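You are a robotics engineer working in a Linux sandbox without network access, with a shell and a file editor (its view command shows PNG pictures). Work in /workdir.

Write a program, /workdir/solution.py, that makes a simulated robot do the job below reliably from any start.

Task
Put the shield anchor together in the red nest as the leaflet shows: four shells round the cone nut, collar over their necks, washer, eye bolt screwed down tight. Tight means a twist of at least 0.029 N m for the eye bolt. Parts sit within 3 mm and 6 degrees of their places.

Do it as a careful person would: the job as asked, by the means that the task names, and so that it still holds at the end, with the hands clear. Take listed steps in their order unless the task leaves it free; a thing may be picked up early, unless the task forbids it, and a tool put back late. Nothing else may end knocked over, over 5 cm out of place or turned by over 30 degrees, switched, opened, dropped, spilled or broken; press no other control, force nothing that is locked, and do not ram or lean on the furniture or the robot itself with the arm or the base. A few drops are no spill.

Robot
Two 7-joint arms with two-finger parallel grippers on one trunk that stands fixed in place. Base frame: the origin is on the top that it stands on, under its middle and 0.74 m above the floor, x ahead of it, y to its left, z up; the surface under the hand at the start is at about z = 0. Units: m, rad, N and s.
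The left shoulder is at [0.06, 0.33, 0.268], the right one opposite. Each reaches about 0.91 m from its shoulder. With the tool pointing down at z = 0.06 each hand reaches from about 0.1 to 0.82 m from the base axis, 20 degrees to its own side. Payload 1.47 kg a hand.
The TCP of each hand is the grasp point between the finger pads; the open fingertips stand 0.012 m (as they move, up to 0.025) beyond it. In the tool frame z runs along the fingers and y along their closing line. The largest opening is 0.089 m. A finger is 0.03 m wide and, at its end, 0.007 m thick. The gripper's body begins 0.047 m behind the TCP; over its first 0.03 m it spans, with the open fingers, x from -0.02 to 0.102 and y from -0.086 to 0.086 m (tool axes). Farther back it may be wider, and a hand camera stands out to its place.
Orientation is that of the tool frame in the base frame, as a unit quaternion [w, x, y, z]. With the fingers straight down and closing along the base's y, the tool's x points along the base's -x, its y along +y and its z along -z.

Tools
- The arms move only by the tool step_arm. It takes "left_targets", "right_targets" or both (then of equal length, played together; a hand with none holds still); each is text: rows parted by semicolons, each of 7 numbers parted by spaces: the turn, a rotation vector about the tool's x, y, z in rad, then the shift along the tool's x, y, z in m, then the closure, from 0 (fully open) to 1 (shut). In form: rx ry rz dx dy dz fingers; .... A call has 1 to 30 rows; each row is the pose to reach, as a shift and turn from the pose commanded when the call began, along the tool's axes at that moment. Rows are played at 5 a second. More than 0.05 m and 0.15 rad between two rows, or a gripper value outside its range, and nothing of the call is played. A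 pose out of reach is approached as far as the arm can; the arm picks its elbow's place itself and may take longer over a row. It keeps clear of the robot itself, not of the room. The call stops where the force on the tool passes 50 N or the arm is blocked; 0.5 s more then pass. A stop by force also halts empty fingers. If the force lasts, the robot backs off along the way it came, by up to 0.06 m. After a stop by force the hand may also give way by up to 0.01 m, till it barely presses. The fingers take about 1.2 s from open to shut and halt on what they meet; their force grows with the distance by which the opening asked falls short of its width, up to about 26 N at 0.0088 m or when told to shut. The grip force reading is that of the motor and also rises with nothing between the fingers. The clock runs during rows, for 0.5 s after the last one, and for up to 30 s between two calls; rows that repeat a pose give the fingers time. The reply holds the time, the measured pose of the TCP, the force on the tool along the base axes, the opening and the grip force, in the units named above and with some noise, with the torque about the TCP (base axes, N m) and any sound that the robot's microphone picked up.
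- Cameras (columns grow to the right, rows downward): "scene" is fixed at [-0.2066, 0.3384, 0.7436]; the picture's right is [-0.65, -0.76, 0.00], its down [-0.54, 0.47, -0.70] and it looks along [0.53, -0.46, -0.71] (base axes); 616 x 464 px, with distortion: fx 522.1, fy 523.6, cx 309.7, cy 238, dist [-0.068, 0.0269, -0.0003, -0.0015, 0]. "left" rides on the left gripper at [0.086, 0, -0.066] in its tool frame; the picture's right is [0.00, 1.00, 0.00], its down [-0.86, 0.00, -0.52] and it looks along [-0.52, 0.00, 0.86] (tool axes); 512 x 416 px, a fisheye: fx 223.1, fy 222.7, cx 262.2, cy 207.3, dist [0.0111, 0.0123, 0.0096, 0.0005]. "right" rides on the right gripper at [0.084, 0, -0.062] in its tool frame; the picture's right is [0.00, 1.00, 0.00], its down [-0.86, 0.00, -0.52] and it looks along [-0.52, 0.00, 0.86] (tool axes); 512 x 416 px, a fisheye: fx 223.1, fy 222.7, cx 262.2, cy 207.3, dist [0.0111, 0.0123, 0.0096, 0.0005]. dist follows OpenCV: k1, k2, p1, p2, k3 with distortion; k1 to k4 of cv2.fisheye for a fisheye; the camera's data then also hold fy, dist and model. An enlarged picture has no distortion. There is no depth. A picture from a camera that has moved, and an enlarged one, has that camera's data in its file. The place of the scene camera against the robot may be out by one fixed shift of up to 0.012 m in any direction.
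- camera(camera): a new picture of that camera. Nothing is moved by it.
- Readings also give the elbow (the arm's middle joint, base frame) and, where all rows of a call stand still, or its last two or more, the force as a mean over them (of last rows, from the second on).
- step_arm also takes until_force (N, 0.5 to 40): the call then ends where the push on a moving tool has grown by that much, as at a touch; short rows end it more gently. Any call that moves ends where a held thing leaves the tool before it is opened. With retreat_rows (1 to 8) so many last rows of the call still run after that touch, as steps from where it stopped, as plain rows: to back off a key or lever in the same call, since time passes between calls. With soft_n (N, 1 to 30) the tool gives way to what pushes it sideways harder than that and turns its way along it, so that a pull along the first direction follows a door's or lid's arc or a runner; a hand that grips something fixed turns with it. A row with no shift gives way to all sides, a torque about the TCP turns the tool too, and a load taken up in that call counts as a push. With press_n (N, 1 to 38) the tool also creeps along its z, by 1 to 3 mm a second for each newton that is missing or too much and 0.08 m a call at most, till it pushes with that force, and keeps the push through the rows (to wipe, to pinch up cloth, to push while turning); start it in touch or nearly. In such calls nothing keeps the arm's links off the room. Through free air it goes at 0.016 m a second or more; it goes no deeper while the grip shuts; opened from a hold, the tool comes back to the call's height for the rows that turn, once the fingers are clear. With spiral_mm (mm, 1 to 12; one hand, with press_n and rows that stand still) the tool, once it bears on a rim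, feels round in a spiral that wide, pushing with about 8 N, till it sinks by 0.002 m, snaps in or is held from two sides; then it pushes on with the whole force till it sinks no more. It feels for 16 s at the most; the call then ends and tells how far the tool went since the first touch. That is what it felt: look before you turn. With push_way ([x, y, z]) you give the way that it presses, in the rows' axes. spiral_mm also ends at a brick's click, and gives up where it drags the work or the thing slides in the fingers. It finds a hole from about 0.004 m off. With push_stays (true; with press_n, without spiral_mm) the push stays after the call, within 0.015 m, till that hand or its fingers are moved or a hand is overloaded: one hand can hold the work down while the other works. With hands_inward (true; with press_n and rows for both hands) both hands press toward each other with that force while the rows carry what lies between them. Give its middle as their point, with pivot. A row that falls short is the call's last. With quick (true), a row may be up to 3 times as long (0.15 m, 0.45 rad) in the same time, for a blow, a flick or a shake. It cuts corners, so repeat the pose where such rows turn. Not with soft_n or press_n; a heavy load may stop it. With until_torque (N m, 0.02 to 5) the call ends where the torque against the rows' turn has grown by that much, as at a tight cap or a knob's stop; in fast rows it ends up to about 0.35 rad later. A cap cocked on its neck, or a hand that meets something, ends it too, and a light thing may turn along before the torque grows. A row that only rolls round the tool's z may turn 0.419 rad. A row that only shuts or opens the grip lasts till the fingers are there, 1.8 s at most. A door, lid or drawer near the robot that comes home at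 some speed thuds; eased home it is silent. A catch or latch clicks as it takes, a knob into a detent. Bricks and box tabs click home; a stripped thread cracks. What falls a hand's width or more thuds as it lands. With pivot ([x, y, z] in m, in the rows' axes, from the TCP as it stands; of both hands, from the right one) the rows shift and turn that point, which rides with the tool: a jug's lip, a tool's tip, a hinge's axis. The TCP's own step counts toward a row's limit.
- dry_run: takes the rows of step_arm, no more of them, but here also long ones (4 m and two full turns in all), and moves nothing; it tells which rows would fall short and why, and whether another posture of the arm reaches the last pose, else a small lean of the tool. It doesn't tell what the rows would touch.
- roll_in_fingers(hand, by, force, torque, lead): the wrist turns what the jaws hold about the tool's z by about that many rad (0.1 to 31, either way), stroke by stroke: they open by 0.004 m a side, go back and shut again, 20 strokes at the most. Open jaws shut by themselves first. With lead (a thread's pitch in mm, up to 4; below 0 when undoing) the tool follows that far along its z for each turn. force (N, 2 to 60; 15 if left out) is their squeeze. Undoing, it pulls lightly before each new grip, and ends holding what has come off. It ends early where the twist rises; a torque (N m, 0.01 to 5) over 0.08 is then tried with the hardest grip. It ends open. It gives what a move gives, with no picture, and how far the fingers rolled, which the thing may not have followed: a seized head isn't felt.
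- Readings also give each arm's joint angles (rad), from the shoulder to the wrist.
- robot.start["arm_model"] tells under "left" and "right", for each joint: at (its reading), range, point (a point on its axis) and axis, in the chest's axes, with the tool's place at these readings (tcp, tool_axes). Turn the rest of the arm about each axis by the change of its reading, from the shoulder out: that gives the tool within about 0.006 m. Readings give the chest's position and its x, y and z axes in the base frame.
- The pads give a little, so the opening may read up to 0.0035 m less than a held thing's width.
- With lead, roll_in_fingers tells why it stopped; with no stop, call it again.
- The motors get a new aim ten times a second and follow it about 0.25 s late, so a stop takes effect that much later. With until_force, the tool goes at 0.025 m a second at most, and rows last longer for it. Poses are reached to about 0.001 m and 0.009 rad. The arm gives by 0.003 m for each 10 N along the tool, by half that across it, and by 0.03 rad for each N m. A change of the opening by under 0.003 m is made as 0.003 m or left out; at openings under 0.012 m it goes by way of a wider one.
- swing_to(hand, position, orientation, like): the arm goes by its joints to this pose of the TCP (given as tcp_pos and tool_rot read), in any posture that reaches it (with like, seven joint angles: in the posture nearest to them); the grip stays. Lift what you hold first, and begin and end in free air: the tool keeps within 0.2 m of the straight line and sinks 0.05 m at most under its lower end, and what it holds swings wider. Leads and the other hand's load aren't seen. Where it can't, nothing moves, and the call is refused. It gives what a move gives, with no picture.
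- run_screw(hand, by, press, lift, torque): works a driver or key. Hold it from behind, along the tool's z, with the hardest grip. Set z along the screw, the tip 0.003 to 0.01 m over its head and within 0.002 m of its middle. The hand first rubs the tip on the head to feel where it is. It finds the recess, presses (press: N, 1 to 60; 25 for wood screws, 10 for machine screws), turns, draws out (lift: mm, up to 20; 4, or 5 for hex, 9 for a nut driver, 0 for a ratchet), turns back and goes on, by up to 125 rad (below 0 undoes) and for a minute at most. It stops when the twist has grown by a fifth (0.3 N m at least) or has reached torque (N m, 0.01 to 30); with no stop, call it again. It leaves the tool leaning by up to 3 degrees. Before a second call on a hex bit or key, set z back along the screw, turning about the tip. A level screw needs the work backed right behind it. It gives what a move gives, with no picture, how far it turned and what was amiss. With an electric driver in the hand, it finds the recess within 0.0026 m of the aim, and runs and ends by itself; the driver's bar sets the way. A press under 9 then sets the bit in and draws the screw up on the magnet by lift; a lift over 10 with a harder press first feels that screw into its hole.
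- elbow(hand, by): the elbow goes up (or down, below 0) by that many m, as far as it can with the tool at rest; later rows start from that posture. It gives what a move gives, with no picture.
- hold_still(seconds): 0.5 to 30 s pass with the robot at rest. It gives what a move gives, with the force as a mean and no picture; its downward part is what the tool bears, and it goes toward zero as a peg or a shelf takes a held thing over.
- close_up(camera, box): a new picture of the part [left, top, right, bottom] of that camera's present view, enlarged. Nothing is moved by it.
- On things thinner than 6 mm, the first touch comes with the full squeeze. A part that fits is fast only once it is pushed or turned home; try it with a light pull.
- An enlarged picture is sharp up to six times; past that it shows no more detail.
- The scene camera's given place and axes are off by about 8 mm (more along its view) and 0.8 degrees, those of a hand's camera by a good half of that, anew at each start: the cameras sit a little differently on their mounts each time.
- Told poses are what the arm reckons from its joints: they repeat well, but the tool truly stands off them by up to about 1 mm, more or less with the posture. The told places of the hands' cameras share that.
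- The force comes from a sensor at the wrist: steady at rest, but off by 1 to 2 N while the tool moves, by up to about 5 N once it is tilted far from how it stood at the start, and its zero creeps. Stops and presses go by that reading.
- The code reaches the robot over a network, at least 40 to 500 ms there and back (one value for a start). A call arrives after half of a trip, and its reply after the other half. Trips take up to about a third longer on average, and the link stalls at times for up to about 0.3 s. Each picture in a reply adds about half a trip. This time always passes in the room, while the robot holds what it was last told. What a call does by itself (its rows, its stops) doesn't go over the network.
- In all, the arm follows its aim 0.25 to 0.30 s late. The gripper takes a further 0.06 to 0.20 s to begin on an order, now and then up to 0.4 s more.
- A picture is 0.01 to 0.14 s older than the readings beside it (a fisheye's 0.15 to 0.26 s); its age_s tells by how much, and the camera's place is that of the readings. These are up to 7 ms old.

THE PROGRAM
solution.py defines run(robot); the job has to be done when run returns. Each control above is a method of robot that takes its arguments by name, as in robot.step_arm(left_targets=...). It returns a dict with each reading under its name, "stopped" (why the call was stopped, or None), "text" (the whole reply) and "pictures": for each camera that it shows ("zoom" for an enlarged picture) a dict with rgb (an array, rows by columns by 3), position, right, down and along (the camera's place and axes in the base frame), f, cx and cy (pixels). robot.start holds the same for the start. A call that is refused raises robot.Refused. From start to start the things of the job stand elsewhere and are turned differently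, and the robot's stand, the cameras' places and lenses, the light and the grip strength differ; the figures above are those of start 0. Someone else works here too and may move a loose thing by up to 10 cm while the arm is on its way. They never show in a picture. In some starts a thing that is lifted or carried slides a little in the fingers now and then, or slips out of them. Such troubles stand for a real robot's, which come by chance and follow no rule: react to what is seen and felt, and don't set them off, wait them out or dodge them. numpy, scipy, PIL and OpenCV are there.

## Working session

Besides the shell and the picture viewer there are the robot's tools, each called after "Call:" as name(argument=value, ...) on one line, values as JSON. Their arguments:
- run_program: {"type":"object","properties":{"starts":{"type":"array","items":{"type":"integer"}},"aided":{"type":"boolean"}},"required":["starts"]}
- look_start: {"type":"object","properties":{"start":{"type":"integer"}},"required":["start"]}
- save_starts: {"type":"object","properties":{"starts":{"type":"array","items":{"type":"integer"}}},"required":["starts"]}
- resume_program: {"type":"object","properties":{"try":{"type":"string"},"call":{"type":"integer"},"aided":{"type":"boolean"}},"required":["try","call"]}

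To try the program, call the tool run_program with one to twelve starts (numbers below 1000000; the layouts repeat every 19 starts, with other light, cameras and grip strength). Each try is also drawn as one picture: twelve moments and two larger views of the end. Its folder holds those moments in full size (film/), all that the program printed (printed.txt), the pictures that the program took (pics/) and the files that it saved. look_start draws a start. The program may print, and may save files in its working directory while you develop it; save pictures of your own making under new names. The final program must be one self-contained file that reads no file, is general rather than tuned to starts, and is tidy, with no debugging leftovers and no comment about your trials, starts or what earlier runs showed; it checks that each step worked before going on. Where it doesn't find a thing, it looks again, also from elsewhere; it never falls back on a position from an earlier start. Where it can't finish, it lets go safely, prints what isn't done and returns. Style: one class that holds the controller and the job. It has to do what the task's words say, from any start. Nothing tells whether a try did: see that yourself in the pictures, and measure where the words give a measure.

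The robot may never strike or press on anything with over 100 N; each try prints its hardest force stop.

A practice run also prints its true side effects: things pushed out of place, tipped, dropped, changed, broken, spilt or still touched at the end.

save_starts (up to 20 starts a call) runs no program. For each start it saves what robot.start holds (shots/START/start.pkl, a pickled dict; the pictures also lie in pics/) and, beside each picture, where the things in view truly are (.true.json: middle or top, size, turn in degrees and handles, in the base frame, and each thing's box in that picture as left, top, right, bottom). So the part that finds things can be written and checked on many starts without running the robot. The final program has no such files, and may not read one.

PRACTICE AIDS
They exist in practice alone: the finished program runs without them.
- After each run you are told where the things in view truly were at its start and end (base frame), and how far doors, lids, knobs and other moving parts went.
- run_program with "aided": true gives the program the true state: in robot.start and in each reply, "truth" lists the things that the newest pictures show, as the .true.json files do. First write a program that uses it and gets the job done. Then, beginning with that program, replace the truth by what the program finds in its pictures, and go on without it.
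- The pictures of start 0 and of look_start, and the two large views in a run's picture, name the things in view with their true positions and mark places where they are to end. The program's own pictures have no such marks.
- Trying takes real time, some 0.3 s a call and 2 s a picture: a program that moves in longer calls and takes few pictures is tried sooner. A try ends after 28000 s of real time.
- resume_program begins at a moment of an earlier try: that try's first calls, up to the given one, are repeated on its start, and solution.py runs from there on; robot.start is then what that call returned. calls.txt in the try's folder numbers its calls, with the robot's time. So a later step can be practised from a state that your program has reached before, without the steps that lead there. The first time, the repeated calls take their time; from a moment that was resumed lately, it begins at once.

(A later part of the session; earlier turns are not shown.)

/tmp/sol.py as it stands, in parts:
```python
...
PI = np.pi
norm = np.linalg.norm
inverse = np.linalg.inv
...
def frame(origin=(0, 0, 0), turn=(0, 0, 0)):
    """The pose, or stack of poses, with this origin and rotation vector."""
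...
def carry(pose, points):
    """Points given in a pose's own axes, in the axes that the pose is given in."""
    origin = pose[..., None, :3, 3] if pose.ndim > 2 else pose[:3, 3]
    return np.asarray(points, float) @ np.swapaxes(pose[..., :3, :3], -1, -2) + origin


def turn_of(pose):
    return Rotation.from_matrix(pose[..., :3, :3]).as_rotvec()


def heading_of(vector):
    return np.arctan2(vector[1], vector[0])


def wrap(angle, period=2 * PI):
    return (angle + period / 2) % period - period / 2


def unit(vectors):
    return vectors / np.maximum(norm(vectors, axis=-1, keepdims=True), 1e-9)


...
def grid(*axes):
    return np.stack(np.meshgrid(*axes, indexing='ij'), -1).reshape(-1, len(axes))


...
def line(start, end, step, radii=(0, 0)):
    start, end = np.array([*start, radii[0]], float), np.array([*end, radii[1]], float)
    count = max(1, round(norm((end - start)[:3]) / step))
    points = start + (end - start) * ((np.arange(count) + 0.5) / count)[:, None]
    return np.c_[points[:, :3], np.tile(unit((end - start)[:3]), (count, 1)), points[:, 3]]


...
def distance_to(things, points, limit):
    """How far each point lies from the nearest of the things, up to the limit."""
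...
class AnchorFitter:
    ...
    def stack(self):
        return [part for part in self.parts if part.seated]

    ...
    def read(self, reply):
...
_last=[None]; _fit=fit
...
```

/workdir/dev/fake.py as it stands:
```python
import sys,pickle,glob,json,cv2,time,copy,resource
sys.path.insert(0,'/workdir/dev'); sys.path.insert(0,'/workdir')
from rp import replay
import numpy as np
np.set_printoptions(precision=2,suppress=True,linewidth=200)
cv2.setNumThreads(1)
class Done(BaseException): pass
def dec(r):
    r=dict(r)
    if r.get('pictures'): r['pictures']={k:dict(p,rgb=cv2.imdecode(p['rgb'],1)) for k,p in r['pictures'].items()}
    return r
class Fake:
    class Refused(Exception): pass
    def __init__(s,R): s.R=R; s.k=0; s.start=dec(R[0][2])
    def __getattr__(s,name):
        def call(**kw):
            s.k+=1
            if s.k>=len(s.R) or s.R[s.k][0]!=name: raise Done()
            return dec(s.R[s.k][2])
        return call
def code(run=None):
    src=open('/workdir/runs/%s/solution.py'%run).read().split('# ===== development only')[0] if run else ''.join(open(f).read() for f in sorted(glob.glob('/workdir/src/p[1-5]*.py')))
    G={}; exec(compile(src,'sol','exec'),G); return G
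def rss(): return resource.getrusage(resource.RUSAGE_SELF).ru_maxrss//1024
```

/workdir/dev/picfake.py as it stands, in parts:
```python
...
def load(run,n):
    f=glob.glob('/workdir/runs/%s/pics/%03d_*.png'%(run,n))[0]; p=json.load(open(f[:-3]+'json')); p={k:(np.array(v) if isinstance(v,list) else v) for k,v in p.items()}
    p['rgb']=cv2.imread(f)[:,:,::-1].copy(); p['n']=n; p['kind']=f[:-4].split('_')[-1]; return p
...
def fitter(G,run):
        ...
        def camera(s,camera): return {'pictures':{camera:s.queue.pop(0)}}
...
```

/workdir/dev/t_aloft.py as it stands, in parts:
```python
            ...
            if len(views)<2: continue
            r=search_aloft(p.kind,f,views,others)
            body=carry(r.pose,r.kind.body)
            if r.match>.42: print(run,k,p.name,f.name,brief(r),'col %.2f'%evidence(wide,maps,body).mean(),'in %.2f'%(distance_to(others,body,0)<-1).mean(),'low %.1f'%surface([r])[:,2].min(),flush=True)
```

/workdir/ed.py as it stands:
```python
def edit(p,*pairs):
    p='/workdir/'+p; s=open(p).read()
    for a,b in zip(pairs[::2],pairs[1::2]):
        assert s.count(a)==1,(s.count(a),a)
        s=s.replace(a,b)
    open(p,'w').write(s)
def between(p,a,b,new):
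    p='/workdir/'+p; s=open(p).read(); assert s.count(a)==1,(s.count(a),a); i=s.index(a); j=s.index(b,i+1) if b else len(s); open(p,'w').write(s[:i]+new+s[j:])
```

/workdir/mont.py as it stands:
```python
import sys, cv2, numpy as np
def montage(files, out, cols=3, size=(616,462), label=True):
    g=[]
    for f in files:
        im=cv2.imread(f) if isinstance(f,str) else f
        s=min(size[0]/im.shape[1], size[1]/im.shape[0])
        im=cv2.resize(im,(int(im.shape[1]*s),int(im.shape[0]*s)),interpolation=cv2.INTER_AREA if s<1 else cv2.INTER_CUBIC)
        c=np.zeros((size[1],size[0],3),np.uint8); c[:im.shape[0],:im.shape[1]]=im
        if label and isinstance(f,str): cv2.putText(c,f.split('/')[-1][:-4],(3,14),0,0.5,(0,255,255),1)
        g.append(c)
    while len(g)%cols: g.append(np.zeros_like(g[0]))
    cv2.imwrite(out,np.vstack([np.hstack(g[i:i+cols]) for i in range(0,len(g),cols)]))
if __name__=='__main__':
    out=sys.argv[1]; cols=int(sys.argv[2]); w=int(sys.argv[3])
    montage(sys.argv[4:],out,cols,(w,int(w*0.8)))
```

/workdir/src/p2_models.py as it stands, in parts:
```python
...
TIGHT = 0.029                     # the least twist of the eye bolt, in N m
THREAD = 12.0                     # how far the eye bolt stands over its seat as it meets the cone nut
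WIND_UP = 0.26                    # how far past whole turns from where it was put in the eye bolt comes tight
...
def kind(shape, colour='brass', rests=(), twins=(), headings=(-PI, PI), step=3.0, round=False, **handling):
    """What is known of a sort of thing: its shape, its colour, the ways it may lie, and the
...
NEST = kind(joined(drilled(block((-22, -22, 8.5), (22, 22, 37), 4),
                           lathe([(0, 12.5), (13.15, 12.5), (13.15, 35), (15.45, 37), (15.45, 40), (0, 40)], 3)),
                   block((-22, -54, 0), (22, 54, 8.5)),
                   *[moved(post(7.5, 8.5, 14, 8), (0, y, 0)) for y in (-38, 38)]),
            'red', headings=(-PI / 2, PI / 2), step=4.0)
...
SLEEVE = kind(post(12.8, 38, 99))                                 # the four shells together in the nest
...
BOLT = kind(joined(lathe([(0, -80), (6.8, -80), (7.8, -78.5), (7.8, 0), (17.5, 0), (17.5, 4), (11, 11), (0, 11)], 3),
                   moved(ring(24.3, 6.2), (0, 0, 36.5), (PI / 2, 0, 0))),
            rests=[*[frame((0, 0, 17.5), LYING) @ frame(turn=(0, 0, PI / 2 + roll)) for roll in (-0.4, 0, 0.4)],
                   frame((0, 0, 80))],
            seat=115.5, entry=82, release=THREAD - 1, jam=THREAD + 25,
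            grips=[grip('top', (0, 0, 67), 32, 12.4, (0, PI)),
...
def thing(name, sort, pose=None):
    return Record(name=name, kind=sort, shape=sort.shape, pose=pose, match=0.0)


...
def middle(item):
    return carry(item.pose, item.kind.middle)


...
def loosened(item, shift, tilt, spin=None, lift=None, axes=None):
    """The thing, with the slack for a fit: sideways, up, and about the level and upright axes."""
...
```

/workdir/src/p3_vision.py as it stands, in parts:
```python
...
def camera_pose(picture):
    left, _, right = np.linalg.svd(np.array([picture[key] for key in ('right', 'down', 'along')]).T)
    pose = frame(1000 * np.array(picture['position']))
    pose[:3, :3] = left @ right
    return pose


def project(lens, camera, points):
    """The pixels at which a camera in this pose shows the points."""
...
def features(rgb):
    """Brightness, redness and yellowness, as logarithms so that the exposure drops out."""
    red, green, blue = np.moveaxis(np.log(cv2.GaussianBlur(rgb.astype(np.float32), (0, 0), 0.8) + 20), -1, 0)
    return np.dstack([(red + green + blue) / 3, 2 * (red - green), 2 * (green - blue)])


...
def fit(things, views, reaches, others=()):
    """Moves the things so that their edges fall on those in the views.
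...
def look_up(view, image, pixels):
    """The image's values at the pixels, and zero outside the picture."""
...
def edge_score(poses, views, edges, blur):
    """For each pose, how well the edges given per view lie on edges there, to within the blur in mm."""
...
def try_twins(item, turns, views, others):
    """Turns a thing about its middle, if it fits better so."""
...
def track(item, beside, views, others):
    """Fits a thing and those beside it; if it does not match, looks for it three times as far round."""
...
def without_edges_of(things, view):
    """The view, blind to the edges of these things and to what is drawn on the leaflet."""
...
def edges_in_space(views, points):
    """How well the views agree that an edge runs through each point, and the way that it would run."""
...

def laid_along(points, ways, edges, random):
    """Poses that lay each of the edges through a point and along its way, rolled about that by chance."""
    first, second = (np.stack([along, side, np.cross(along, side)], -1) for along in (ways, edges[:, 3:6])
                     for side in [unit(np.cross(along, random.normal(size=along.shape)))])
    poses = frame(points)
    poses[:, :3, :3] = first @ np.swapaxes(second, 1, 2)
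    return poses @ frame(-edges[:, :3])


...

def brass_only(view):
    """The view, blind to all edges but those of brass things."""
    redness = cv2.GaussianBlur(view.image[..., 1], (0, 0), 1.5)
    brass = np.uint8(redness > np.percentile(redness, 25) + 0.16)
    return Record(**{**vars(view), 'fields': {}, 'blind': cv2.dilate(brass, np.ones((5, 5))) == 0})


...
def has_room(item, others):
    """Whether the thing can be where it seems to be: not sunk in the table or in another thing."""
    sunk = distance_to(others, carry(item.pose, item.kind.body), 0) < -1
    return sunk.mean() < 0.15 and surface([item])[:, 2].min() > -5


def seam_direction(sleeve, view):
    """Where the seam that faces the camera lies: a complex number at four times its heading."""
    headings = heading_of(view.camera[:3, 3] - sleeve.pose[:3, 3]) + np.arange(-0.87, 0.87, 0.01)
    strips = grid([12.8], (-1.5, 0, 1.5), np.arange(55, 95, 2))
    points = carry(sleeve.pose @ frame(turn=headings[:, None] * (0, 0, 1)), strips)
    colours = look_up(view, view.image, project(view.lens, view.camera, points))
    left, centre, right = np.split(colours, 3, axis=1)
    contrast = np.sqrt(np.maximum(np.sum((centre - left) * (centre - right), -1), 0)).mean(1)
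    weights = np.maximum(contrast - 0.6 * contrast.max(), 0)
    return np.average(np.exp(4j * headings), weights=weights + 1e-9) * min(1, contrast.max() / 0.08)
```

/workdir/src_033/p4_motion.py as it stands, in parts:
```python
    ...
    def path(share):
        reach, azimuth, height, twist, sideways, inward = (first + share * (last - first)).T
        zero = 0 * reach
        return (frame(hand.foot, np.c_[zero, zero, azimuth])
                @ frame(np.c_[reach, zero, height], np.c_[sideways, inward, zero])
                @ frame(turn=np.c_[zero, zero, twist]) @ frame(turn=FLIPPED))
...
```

```bash
cd /workdir && python - <<'EOF'
from ed import *
between('src/p3_vision.py','def laid_along(','def brass_only(','''def turns_onto(ways, edges, random):
    """Turns that lay each of the edges along its way, rolled about that by chance."""
    def axes(along):
        side = unit(np.cross(along, random.normal(size=along.shape)))
        return Rotation.from_matrix(np.stack([along, side, np.cross(along, side)], -1))
    return frame(turn=(axes(ways) * axes(edges[:, 3:6]).inv()).as_rotvec())


def breed(sort, poses, merit, random):
    """The pose of the most merit, after some rounds of keeping the best and varying them ever less."""
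    for blur, keep in ((3, 200), (2, 100), (1.3, 50), (0.9, 30), (0.6, 30)):
        parents = poses[np.argsort(-merit(poses, blur))[:keep]]
        pivots = frame(np.repeat(carry(parents, sort.middle[None])[:, 0], 20, 0))
        change = frame(random.normal(0, blur, (len(pivots), 3)), random.normal(0, blur / sort.size, (len(pivots), 3)))
        poses = np.concatenate([parents, pivots @ change @ inverse(pivots) @ np.repeat(parents, 20, 0)])
    return parents[0]


def search_aloft(sort, fixture, views, others):
    """How such a part best lies on or against the fixture. Poses are laid through the edges that nothing else
    explains, turned along these or as the part may rest; they gain by edges seen twice and by lying on something."""
    random, span, count = np.random.default_rng(0), fixture.kind.size + sort.size / 2, 9000
    views = [fit([loosened(Record(**vars(fixture)), 0.01, 1e-4)], [view], (4, 2.5, 1.5))[0] for view in views]
    views = [without_edges_of(others, view) for view in views]
    across, levels = np.arange(-span, span, 2.5), np.arange(0, 125, 2.5)
    points = grid(across, across, levels) + middle(fixture) * (1, 1, 0)
    slabs = np.array_split(points, 30)
    gaps = np.concatenate([distance_to(others, slab, 10) for slab in slabs])
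    agreement, ways = map(np.concatenate, zip(*(edges_in_space(views, slab) for slab in slabs)))
    weights = (agreement * (gaps > -1)) ** 3 + 1e-9
    skin, outlines = random.choice(sort.shape.surface, 60), [random.choice(sort.shape.edges, 40)]

    def merit(poses, blur):
        touches = carry(poses, skin)
        cells = np.moveaxis(np.round((touches - points[0]) / 2.5).astype(int), -1, 0)
        gap = gaps[np.ravel_multi_index(cells, (len(across), len(across), len(levels)), 'clip')]
        gap = np.minimum(gap, touches[..., 2]).min(1)
        scores = np.array([edge_score(poses, [view], outlines, blur) for view in views])
        return scores.sum(0) - 0.8 * scores.max(0) - 0.05 * np.maximum(abs(gap) - blur, 0)

    found = []
    for rest in (None, None, *sort.rests):
        seeds = random.choice(len(points), count, p=weights / weights.sum())
        edges, headings = random.choice(sort.shape.edges, count), random.uniform(-PI, PI, (count, 1)) * (0, 0, 1)
        if rest is None:
            turns = turns_onto(ways[seeds], edges, random)
        else:
            turns = frame(turn=headings) @ frame(turn=turn_of(rest))
        pose = breed(sort, frame(points[seeds]) @ turns @ frame(-edges[:, :3]), merit, random)
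        found.append(loosened(thing('', sort, pose), 2, 3 / sort.size))
        track(found[-1], [], views, others)
        found[-1].match *= has_room(found[-1], others)
    best = max(found, key=lambda item: item.match)
    try_twins(best, sort.twins, views, others)
    return best


''')
EOF
cd dev; sed -i 's/r=search_aloft(p.kind,f,views,others)/t0=time.time(); r=search_aloft(p.kind,f,views,others); t0=time.time()-t0/; s/,flush=True)/,"%.0fs"%t0,flush=True)/' t_aloft.py
( (timeout 250 python /tmp/t149.py; timeout 170 python t_aloft.py 026_start3 026_start14 026_start0) > /tmp/a.txt 2>&1 & timeout 250 python t_aloft.py 026_start2 > /tmp/b.txt 2>&1; wait); cat /tmp/a.txt /tmp/b.txt
```

```text
[True, True]
leaflet [415.29 -19.27  -0.13] mid [490.01 -21.62 131.76] axis [-0. -0.  1.] x [ 1.   -0.03  0.  ] m0.00
nest [214.84  96.86   0.13] mid [214.83  96.83  18.63] axis [-0. -0.  1.] x [1. 0. 0.] m0.65
bolt holder [ 311.67 -170.66   -0.19] mid [ 311.67 -170.67   28.84] axis [ 0. -0.  1.] x [-0.29 -0.96 -0.  ] m0.00
shell holder [315.75 260.02  -0.16] mid [315.75 260.02  18.84] axis [0. 0. 1.] x [-1.    0.08  0.  ] m0.00
[465, 476]
[321.95 270.69  27.29] mid [367.49 264.29  17.71] axis [ 0.99 -0.11 -0.  ] x [-0.02 -0.17 -0.99] m0.63 True 10.2s
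[510, 520]
[322.2  270.54  27.27] mid [367.76 264.17  17.75] axis [ 0.99 -0.11 -0.  ] x [-0.02 -0.15 -0.99] m0.77 True 10.6s
[544, 555, 556]
[321.82 270.45  27.44] mid [367.39 264.01  18.04] axis [ 0.99 -0.1  -0.  ] x [-0.02 -0.17 -0.98] m0.51 True 15.1s
026_start3 513 washer bolt holder mid[ 271. -228.   22.] z[ 0.5  -0.05  0.86] m0.84 col 0.00 in 0.00 low 13.6 15s
026_start3 513 washer shell holder mid[320. 170.  13.] z[1.   0.01 0.09] m0.48 col -0.92 in 0.00 low -2.5 21s
026_start3 638 eye bolt nest mid[311. -57.  71.] z[ 0. -0.  1.] m0.78 col 0.95 in 0.00 low 0.8 28s
026_start3 638 eye bolt bolt holder mid[312. -55.  70.] z[0. 0. 1.] m0.72 col 0.93 in 0.00 low -0.2 20s
026_start3 674 eye bolt nest mid[311. -57.  72.] z[-0. -0.  1.] m0.80 col 0.91 in 0.00 low 1.3 29s
026_start2 220 shell 4 shell holder mid[350. 183.  62.] z[-0.01  0.    1.  ] m0.64 col 0.32 in 0.00 low 15.7 20s
026_start2 367 shell 4 shell holder mid[350. 183.  61.] z[-0.  0.  1.] m0.69 col 0.59 in 0.00 low 14.9 17s
026_start2 411 shell 4 shell holder mid[350. 183.  61.] z[-0. -0.  1.] m0.71 col 0.60 in 0.00 low 15.1 19s
```

```bash
cd /workdir && python - <<'EOF'
from ed import *
edit('src/p3_vision.py',"""        found[-1].match *= has_room(found[-1], others)
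""","""        found[-1].match *= has_room(found[-1], others)
        if found[-1].match > 0.7:
            break
""")
EOF
ls runs/033_start140/pics | grep png | tail -16 | tr '\n' ' '; echo; ls runs/033_start150/pics | grep png | tail -16 | tr '\n' ' '; echo; cat dev/t_seam2.py | head -40
```

```text
583_zoom.png 589_zoom.png 591_zoom.png 593_zoom.png 595_zoom.png 602_zoom.png 604_zoom.png 606_zoom.png 608_zoom.png 614_zoom.png 616_zoom.png 618_zoom.png 620_zoom.png 621_zoom.png 622_zoom.png 623_zoom.png 
755_zoom.png 757_zoom.png 759_zoom.png 761_zoom.png 768_zoom.png 770_zoom.png 772_zoom.png 774_zoom.png 780_zoom.png 782_zoom.png 784_zoom.png 786_zoom.png 787_zoom.png 788_zoom.png 789_zoom.png 790_zoom.png 
import sys; sys.path.insert(0,'/workdir/dev')
from fake import *
G=code(); globals().update(G)
NESTS={100:(315,-5),101:(315,95),102:(315,95),103:(315,95),104:(315,-5),105:(315,-5),106:(315,-5),107:(265,45),108:(215,-55),109:(265,95),110:(315,-5),111:(215,95)}
TRUE={100:.5,101:5,102:.5,103:.5,104:.75,105:1,106:1.5,107:1.25,108:.25,109:1.25,110:0,111:1.5}
def view(f):
    p=json.load(open(f[:-4]+'.json')); p['rgb']=cv2.imread(f)[:,:,::-1]
    return Record(image=features(p['rgb']),lens=p,drift=.01,fields={},blind=False,camera=camera_pose(p),hands=[])
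def last(s,back=0):
    fs=sorted(glob.glob('runs/028_start%d/pics/*_zoom.png'%s),key=lambda f:int(f.split('/')[-1].split('_')[0]))
    return fs[-7-4*back:-3-4*back]
if __name__=='__main__':
  for s in NESTS:
    out=[]; tot=0
    for f in last(s):
        v=view(f); nest=thing('n',NEST,frame((*NESTS[s],0))); bolt=thing('b',BOLT,frame((*NESTS[s],115.5),(0,0,PI/2)))
        v.drift=3; v=fit([loosened(nest,.01,.0001,.0001,.01)],[v],(4,3,2,1.2,.8),[bolt,thing('',SLEEVE,nest.pose)])[0]; v.drift=.01
        sl=loosened(thing('sleeve',SLEEVE,frame(nest.pose[:3,3])),2,.01,.001,.1)
        v=fit([sl],[v],(2.5,1.5,.8),[nest,bolt])[0]; z=seam_direction(sl,v); tot+=z
        side=(middle(sl)-(*NESTS[s],0))@v.camera[:3,0]
        out.append('cam%4.0f side%5.2f m%.2f seam%5.1f/%.2f'%(np.degrees(heading_of(v.camera[:3,3]-sl.pose[:3,3])),side,sl.match,np.degrees(wrap(np.angle(z)/4-PI/4,PI/2)),abs(z)))
    print(s,'true',TRUE[s],'est %.1f'%np.degrees(wrap(np.angle(tot)/4-PI/4,PI/2)),' | '.join(out))
```

```bash
cd /workdir && python dev/t_unwrap.py 033_start140 315 96 614 616 618 620 && cp v/a.png /tmp/u1.png && python dev/t_unwrap.py 033_start150 265 144 780 782 784 786 && python -c "
import cv2,numpy as np
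a=cv2.imread('/tmp/u1.png');b=cv2.imread('/workdir/v/a.png');c=np.vstack([a,np.full((10,1800,3),255,np.uint8),b]);cv2.imwrite('/workdir/v/a.png',cv2.resize(c,None,fx=1,fy=1.6))"
```

```text
(no output)
```

View /workdir/v/a.png

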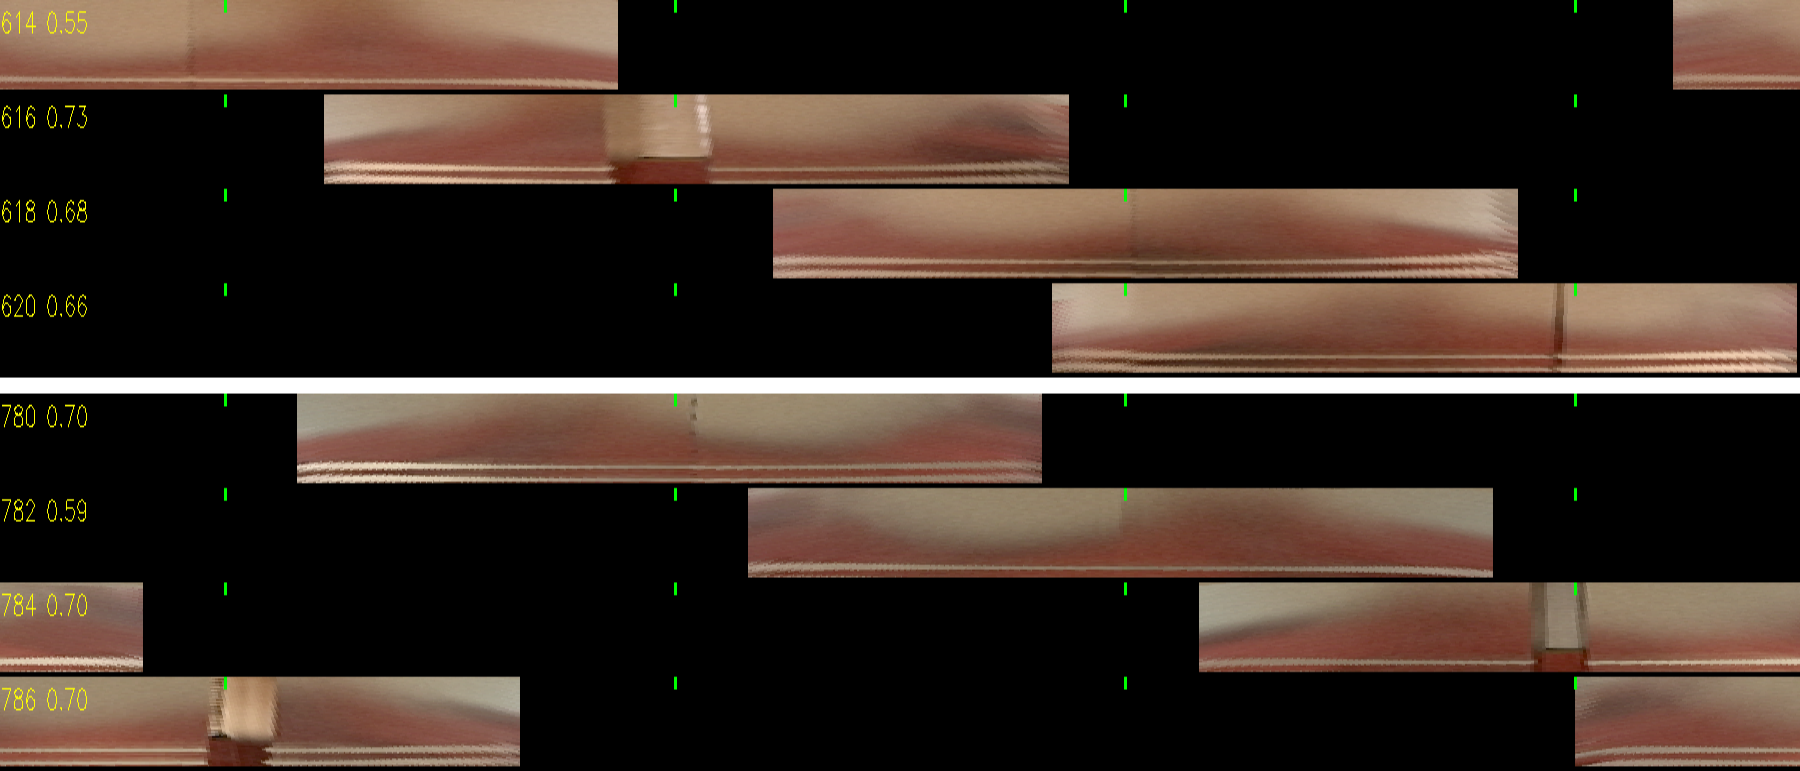

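```bash
cd /workdir && python - <<'EOF'
from ed import *
between('src/p3_vision.py','def seam_direction(',None,'''def seam_edges(sleeve, view):
    """For each degree round the shells in the nest, how clearly the view shows an upright edge there."""
    headings = np.radians(np.arange(360))
    strips = grid([12.8], (-0.2, 0.2), np.arange(55, 95))
    points = carry(sleeve.pose @ frame(turn=headings[:, None] * (0, 0, 1)), strips)
    left, right = np.split(look_up(view, view.image, project(view.lens, view.camera, points)), 2, axis=1)
    steps = (right - left).mean(1)
    shading = np.median([np.roll(steps, shift, 0) for shift in range(-6, 7)], 0)
    facing = abs(wrap(headings - heading_of(view.camera[:3, 3] - sleeve.pose[:3, 3]))) < 0.87
    return facing * np.sqrt(norm(steps - shading, axis=1))


def shell_headings(edges):
    """The headings of the four shells whose sides fall best on the edges, and how clear these are."""
    sides = np.roll(edges, SHELL_ARC // 2) + np.roll(edges, -SHELL_ARC // 2)
    steps = np.arange(SHELL_ARC, 361 - 3 * SHELL_ARC)
    choices = np.cumsum(grid(np.arange(110), steps, steps, steps), 1)
    choices = choices[choices[:, 3] - choices[:, 0] <= 360 - SHELL_ARC] % 360
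    best = choices[sides[choices].sum(1).argmax()]
    return np.radians(best), sides[best].mean() / 2


''')
edit('src/p2_models.py',"THREAD = 12.0 ","SHELL_ARC = 84                    # how many degrees round the anchor a shell reaches\nTHREAD = 12.0 ")
EOF
tail -c 200 src/p3_vision.py | cat -A | tail -4; head -c 120 src/p4_motion.py
cat > dev/t_seam3.py <<'EOF'
import sys; sys.path.insert(0,'/workdir/dev')
from fake import *
G=code(); globals().update(G); OLD=code('033_start140')
NESTS={'028_start%d'%k:v for k,v in {100:(315,-5),101:(315,95),102:(315,95),103:(315,95),104:(315,-5),105:(315,-5),106:(315,-5),107:(265,45),108:(215,-55),109:(265,95),110:(315,-5),111:(215,95)}.items()}
TRUE={100:.5,101:5,102:.5,103:.5,104:.75,105:1,106:1.5,107:1.25,108:.25,109:1.25,110:0,111:1.5}
NESTS.update({'033_start140':(315,95),'033_start150':(265,145)})
for s in (142,143,144,145,146,147,148,151):
    if s%19 in [k%19 for k in TRUE]: NESTS['033_start%d'%s]=NESTS['028_start%d'%next(k for k in TRUE if k%19==s%19)]
def view(f):
    p=json.load(open(f[:-4]+'.json')); p['rgb']=cv2.imread(f)[:,:,::-1]
    return Record(image=features(p['rgb']),lens=p,drift=.01,fields={},blind=False,camera=camera_pose(p),hands=[])
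def last(s):
    return sorted(glob.glob('/workdir/runs/%s/pics/*_zoom.png'%s),key=lambda f:int(f.split('/')[-1].split('_')[0]))[-7:-3]
for s in list(NESTS)[int(sys.argv[1])::2]:
    E=[]; Z=[]
    for f in last(s):
        v=view(f); nest=thing('n',NEST,frame((*NESTS[s],0))); bolt=thing('b',BOLT,frame((*NESTS[s],115.5),(0,0,PI/2)))
        v.drift=3; v=fit([loosened(nest,.01,.0001,.0001,.01)],[v],(4,3,2,1.2,.8),[bolt,thing('',SLEEVE,nest.pose)])[0]; v.drift=.01
        sl=loosened(thing('sleeve',SLEEVE,frame(nest.pose[:3,3])),2,.01,.001,.1)
        v=fit([sl],[v],(2.5,1.5,.8),[nest,bolt])[0]; E.append(seam_edges(sl,v)); Z.append(OLD['seam_direction'](sl,v))
    h,c=shell_headings(np.max(E,0)); d=np.degrees(wrap(h,PI/2))
    print(s,'true',TRUE.get(int(s[-3:])),'old %.1f'%np.degrees(wrap(np.angle(sum(z*abs(z)**7 for z in Z))/4-PI/4,PI/2)),'new %.1f'%((d.max()+d.min())/2),d,'clear %.2f'%c,'floor %.2f'%np.median(np.max(E,0)),flush=True)
EOF
(python dev/t_seam3.py 0 > /tmp/a.txt 2>&1 & python dev/t_seam3.py 1 > /tmp/b.txt 2>&1; wait); cat /tmp/a.txt /tmp/b.txt | sort
```

```text
    best = choices[sides[choices].sum(1).argmax()]$
    return np.radians(best), sides[best].mean() / 2$
$
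$
# ------------------------------------------------------------------------------ motion

def polar(hand, pose):
    """R028_start100 true 0.5 old 0.3 new 1.5 [ 0. -1. -2.  5.] clear 0.52 floor 0.08
028_start101 true 5 old 15.0 new 6.5 [ 5.  3.  7. 10.] clear 0.53 floor 0.09
028_start102 true 0.5 old 0.6 new 0.5 [1. 0. 1. 1.] clear 0.67 floor 0.07
028_start103 true 0.5 old 0.5 new -3.0 [ 2. -3. -2. -8.] clear 0.41 floor 0.07
028_start104 true 0.75 old -0.4 new -2.5 [ 0. -2. -1. -5.] clear 0.47 floor 0.05
028_start105 true 1 old 0.5 new 3.0 [ 2.  1. -2.  8.] clear 0.51 floor 0.07
028_start106 true 1.5 old 18.9 new 15.5 [16. 10. 18. 21.] clear 0.44 floor 0.08
028_start107 true 1.25 old 29.3 new 32.5 [38. 33. 27. 36.] clear 0.39 floor 0.10
028_start108 true 0.25 old -0.1 new -1.5 [ 0. -5.  0.  2.] clear 0.50 floor 0.07
028_start109 true 1.25 old 0.4 new -1.5 [ 1. -1. -6.  3.] clear 0.40 floor 0.07
028_start110 true 0 old -0.3 new -2.5 [ 2. -1. -3. -7.] clear 0.62 floor 0.06
028_start111 true 1.5 old 3.6 new -1.5 [ 2.  0. -6.  3.] clear 0.62 floor 0.05
033_start140 true None old 35.8 new -39.5 [-37. -43. -36. -42.] clear 0.31 floor 0.11
033_start142 true None old -0.8 new -3.0 [ 2.  1. -2. -8.] clear 0.45 floor 0.07
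033_start143 true None old -0.6 new -1.0 [ 0. -1. -5.  3.] clear 0.43 floor 0.06
033_start144 true None old 1.1 new 0.5 [ 1. -3.  4. -1.] clear 0.46 floor 0.09
033_start145 true None old -4.2 new -10.0 [-15.  -5. -11.  -9.] clear 0.46 floor 0.07
033_start146 true None old 0.1 new -1.0 [-9.  7.  1. -3.] clear 0.39 floor 0.05
033_start147 true None old -3.0 new -5.5 [  0.  -6. -11.  -5.] clear 0.36 floor 0.05
033_start148 true None old 0.4 new -1.5 [-1.  0. -6.  3.] clear 0.52 floor 0.07
033_start150 true None old 1.7 new 2.0 [ 2. -3.  0.  7.] clear 0.34 floor 0.08
```

```bash
cd /workdir && cat >> dev/t_seam3.py <<'EOF'
    pickle.dump(np.array(E),open('/tmp/E_%s.pkl'%s,'wb'))
EOF
python - <<'EOF'
import re
p='/workdir/dev/t_seam3.py'; s=open(p).read()
s=s.replace("key=lambda f:int(f.split('/')[-1].split('_')[0]))[-7:-3]","key=num)[-9:]\n_last=last\ndef num(f): return int(f.split('/')[-1].split('_')[0])\ndef last(s):\n    F=_last(s); n=len(F)\n    while num(F[n-1])-num(F[n-2])==1: n-=1\n    return F[n-4:n]")
open(p,'w').write(s)
EOF
(python dev/t_seam3.py 0 > /tmp/a.txt 2>&1 & python dev/t_seam3.py 1 > /tmp/b.txt 2>&1; wait); cat /tmp/a.txt /tmp/b.txt | sort
python - <<'EOF'
import pickle,glob,numpy as np,cv2
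F=sorted(glob.glob('/tmp/E_*.pkl')); im=np.full((len(F)*50,1900,3),255,np.uint8)
for i,f in enumerate(F):
    E=pickle.load(open(f,'rb')).max(0); y=i*50+48
    for k,c in enumerate((45,135,225,315)):
        x0=100+k*450+225; cv2.line(im,(x0,y),(x0,y-48),(0,200,0),1)
        pts=np.array([(x0+d*9,y-E[(c+d)%360]*55) for d in range(-22,23)],np.int32); cv2.polylines(im,[pts],False,(0,0,0),1)
    cv2.putText(im,f[-7:-4],(0,y-10),0,.7,(0,0,255),1)
cv2.imwrite('/workdir/v/a.png',im)
EOF
```

```text
028_start100 true 0.5 old 0.4 new 0.0 [-1. -2.  2.  0.] clear 0.58 floor 0.09
028_start101 true 5 old 15.0 new 6.5 [ 5.  3.  7. 10.] clear 0.53 floor 0.09
028_start102 true 0.5 old 0.6 new 0.5 [1. 0. 1. 1.] clear 0.67 floor 0.07
028_start103 true 0.5 old 0.5 new -3.0 [ 2. -3. -2. -8.] clear 0.41 floor 0.07
028_start104 true 0.75 old -0.6 new -0.5 [-2.  0.  1. -1.] clear 0.64 floor 0.06
028_start105 true 1 old 0.6 new -0.5 [ 1. -2.  1. -1.] clear 0.61 floor 0.07
028_start106 true 1.5 old 19.2 new 15.0 [ 6. 24. 18. 12.] clear 0.18 floor 0.00
028_start107 true 1.25 old 29.6 new 30.0 [38. 32. 27. 22.] clear 0.50 floor 0.11
028_start108 true 0.25 old 0.0 new -0.5 [ 0. -3.  0.  2.] clear 0.63 floor 0.07
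028_start109 true 1.25 old 0.3 new 0.0 [ 0.  1. -1.  0.] clear 0.48 floor 0.08
028_start110 true 0 old 0.1 new 0.0 [ 1. -1. -3.  3.] clear 0.76 floor 0.07
028_start111 true 1.5 old 1.0 new 1.0 [2. 2. 0. 2.] clear 0.78 floor 0.06
033_start140 true None old 35.8 new -39.5 [-37. -43. -36. -42.] clear 0.31 floor 0.11
033_start142 true None old -0.1 new -0.5 [ 1.  1. -2.  1.] clear 0.54 floor 0.08
033_start143 true None old -1.2 new -1.5 [ 0. -1. -3. -1.] clear 0.50 floor 0.07
033_start144 true None old 0.6 new 0.5 [-3.  4.  1.  0.] clear 0.56 floor 0.09
033_start145 true None old -5.2 new -8.0 [-10.  -5. -11.  -5.] clear 0.50 floor 0.08
033_start146 true None old 1.0 new 0.5 [ 3.  4.  1. -3.] clear 0.46 floor 0.06
033_start147 true None old -1.5 new 2.5 [ 9.  3. -1. -4.] clear 0.14 floor 0.04
033_start148 true None old 0.6 new 1.0 [ 3. -1.  0.  1.] clear 0.63 floor 0.08
033_start150 true None old 0.7 new 2.0 [-3.  0.  7.  2.] clear 0.42 floor 0.09
```

View /workdir/v/a.png

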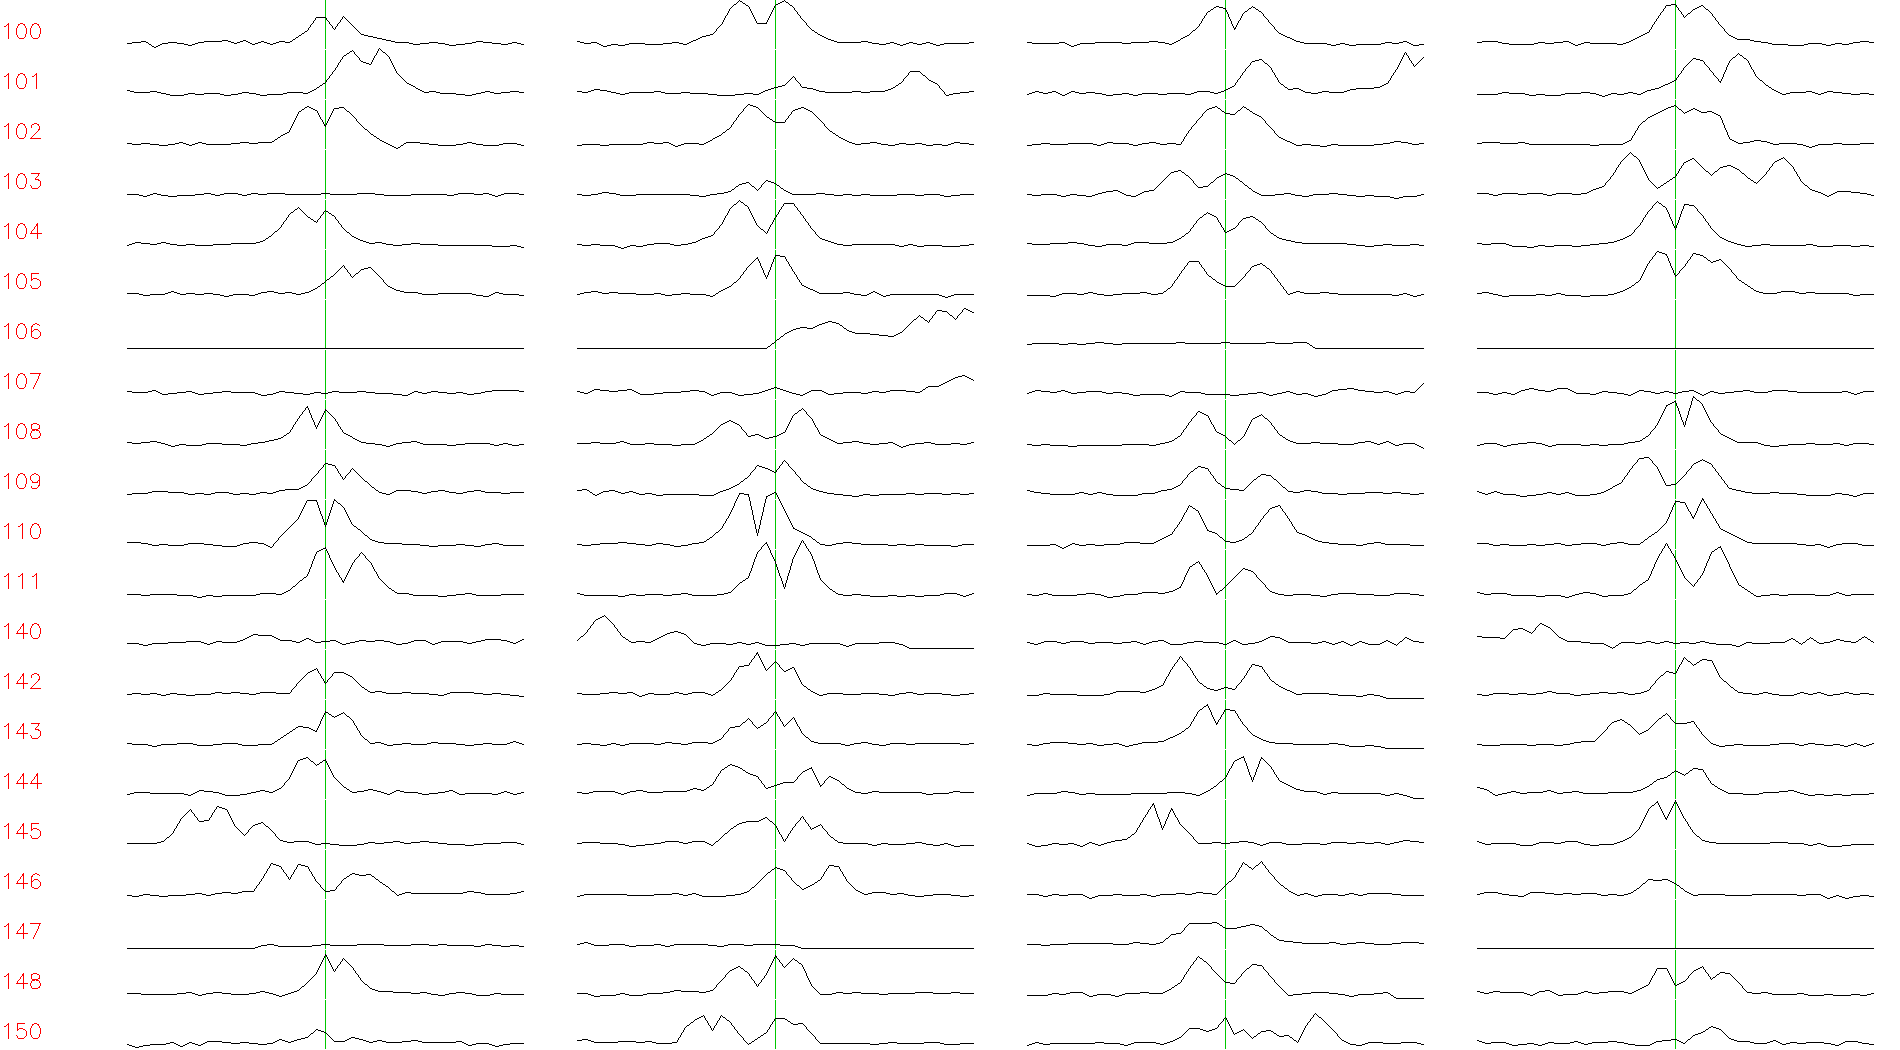

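```bash
cd /workdir && cat > /tmp/t.py <<'EOF'
import sys; sys.path.insert(0,'/workdir/dev')
from picfake import *
G=code(); globals().update({k:v for k,v in G.items() if not k.startswith('__')})
for run,xy,ns in (('033_start140',(315,96),(614,616,618,620)),):
    a=fitter(G,run); E=[]
    for n in ns:
        p=load(run,n); best=None
        for h in a.hands:
            v=view(G,a,h,p,.01); v.hands=[]; N=loosened(thing('',NEST,frame((*xy,0))),3,.001,.01,.5); fit([N],[v],(6,4.5,3,2,1.2))
            s=loosened(thing('',SLEEVE,frame(N.pose[:3,3])),2,.01,.001,.1); fit([s],[v],(2.5,1.5,.8),[N])
            if best is None or s.match+N.match>best[0]: best=(s.match+N.match,v,s)
        E.append(seam_edges(best[2],best[1]))
    pickle.dump(np.array(E),open('/tmp/E_%s.pkl'%run,'wb'))
TRUE={100:.5,101:5,102:.5,103:.5,104:.75,105:1,106:1.5,107:1.25,108:.25,109:1.25,110:0,111:1.5}
steps=np.arange(84,361-3*84); ch=np.cumsum(grid(np.arange(110),steps,steps,steps),1); ch=ch[ch[:,3]-ch[:,0]<=276]%360
for f in sorted(glob.glob('/tmp/E_*.pkl')):
    k=int(f[-7:-4])
    if k in (106,107,145,147): continue
    E=pickle.load(open(f,'rb')).max(0); out=[]
    for half,lam,cap in ((40,0,1),(40,0,.35),(40,1,.5),(39,1,.5)):
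        e=np.minimum(E,cap); face=sum(np.roll(e,s) for s in range(-half,half+1)); sc=lam*(np.roll(e,42)+np.roll(e,-42))-face
        d=np.degrees(wrap(np.radians(np.sort((ch[sc[ch].sum(1).argmax()]+45)%360)-45),PI/2)); out.append('%5.1f %-18s'%((d.max()+d.min())/2,d.round().astype(int)))
    print(k,'%4s'%TRUE.get(k),*out)
EOF
python /tmp/t.py
```

```text
100  0.5   0.0 [ 2 -2  0  1]        0.0 [ 2 -2  0  1]        0.5 [ 2 -1  0  1]        0.5 [ 2 -1  0  1]     
101    5   3.0 [5 5 1 2]            3.0 [5 5 1 2]            3.5 [5 5 5 2]            4.0 [5 5 6 2]         
102  0.5   0.5 [1 0 1 0]            0.0 [ 1 -1  1  1]        0.5 [1 0 1 0]            0.5 [0 0 1 1]         
103  0.5   3.0 [ 9  3 -3 -3]        3.0 [ 9  3 -3 -3]        3.0 [ 9  3 -3 -3]        2.5 [ 8  2 -3 -3]     
104 0.75  -1.0 [-1 -2  0  0]       -1.0 [ 0 -2  0  0]       -1.0 [-1 -2  0  0]       -1.0 [-1 -2  0  0]     
105    1   1.5 [ 4  1 -1  1]        1.5 [ 4  1 -1  1]        1.0 [ 3  1 -1  1]        1.0 [ 3  1 -1  1]     
108 0.25   0.0 [ 0 -2  0  2]        0.0 [ 0 -2  0  2]        0.0 [ 0 -2  0  2]        0.0 [ 0 -2  0  2]     
109 1.25  -0.5 [ 2  0 -1 -3]       -0.5 [ 2  0 -1 -3]        0.5 [ 2  0 -1  1]        0.5 [ 2  0 -1  0]     
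110    0   1.0 [ 0 -1 -1  3]        1.0 [ 0 -1 -1  3]        0.5 [ 0 -1 -2  3]        0.5 [ 1 -1 -2  3]     
111  1.5   1.0 [2 1 0 0]            1.0 [2 1 0 0]            1.0 [2 1 0 0]            1.0 [2 1 0 0]         
140 None  -3.5 [  4  -2  -5 -11]   -3.5 [  4  -2  -5 -11]   -3.5 [  4  -2  -5 -11]   -3.5 [  4  -1  -5 -11] 
142 None   0.0 [ 1 -1 -2  2]        0.0 [ 1 -1 -2  2]        0.0 [ 1 -1 -2  2]        0.0 [ 1 -1 -2  2]     
143 None  -2.0 [-1 -1 -1 -3]       -2.0 [-1 -1 -1 -3]       -2.0 [-1 -1 -1 -3]       -1.5 [-1  0 -1 -3]     
144 None  -0.0 [ 0 -3  3  2]       -0.0 [ 0 -3  3  2]       -0.0 [ 0 -3  3  2]        0.5 [ 0 -3  4  2]     
146 None   0.5 [-3  2  4  1]        0.5 [-3  2  4  1]        0.5 [-3  2  4  1]        0.5 [-3  2  4  1]     
148 None   0.5 [ 2 -1 -1  1]        0.5 [ 2 -1 -1  1]        1.0 [ 3 -1 -1  1]        0.5 [ 2 -1 -1  1]     
150 None   1.0 [ 1 -5  0  7]        1.0 [ 1 -5  0  7]        1.0 [ 1 -5  0  7]        1.0 [ 1 -5 -1  7]     
```

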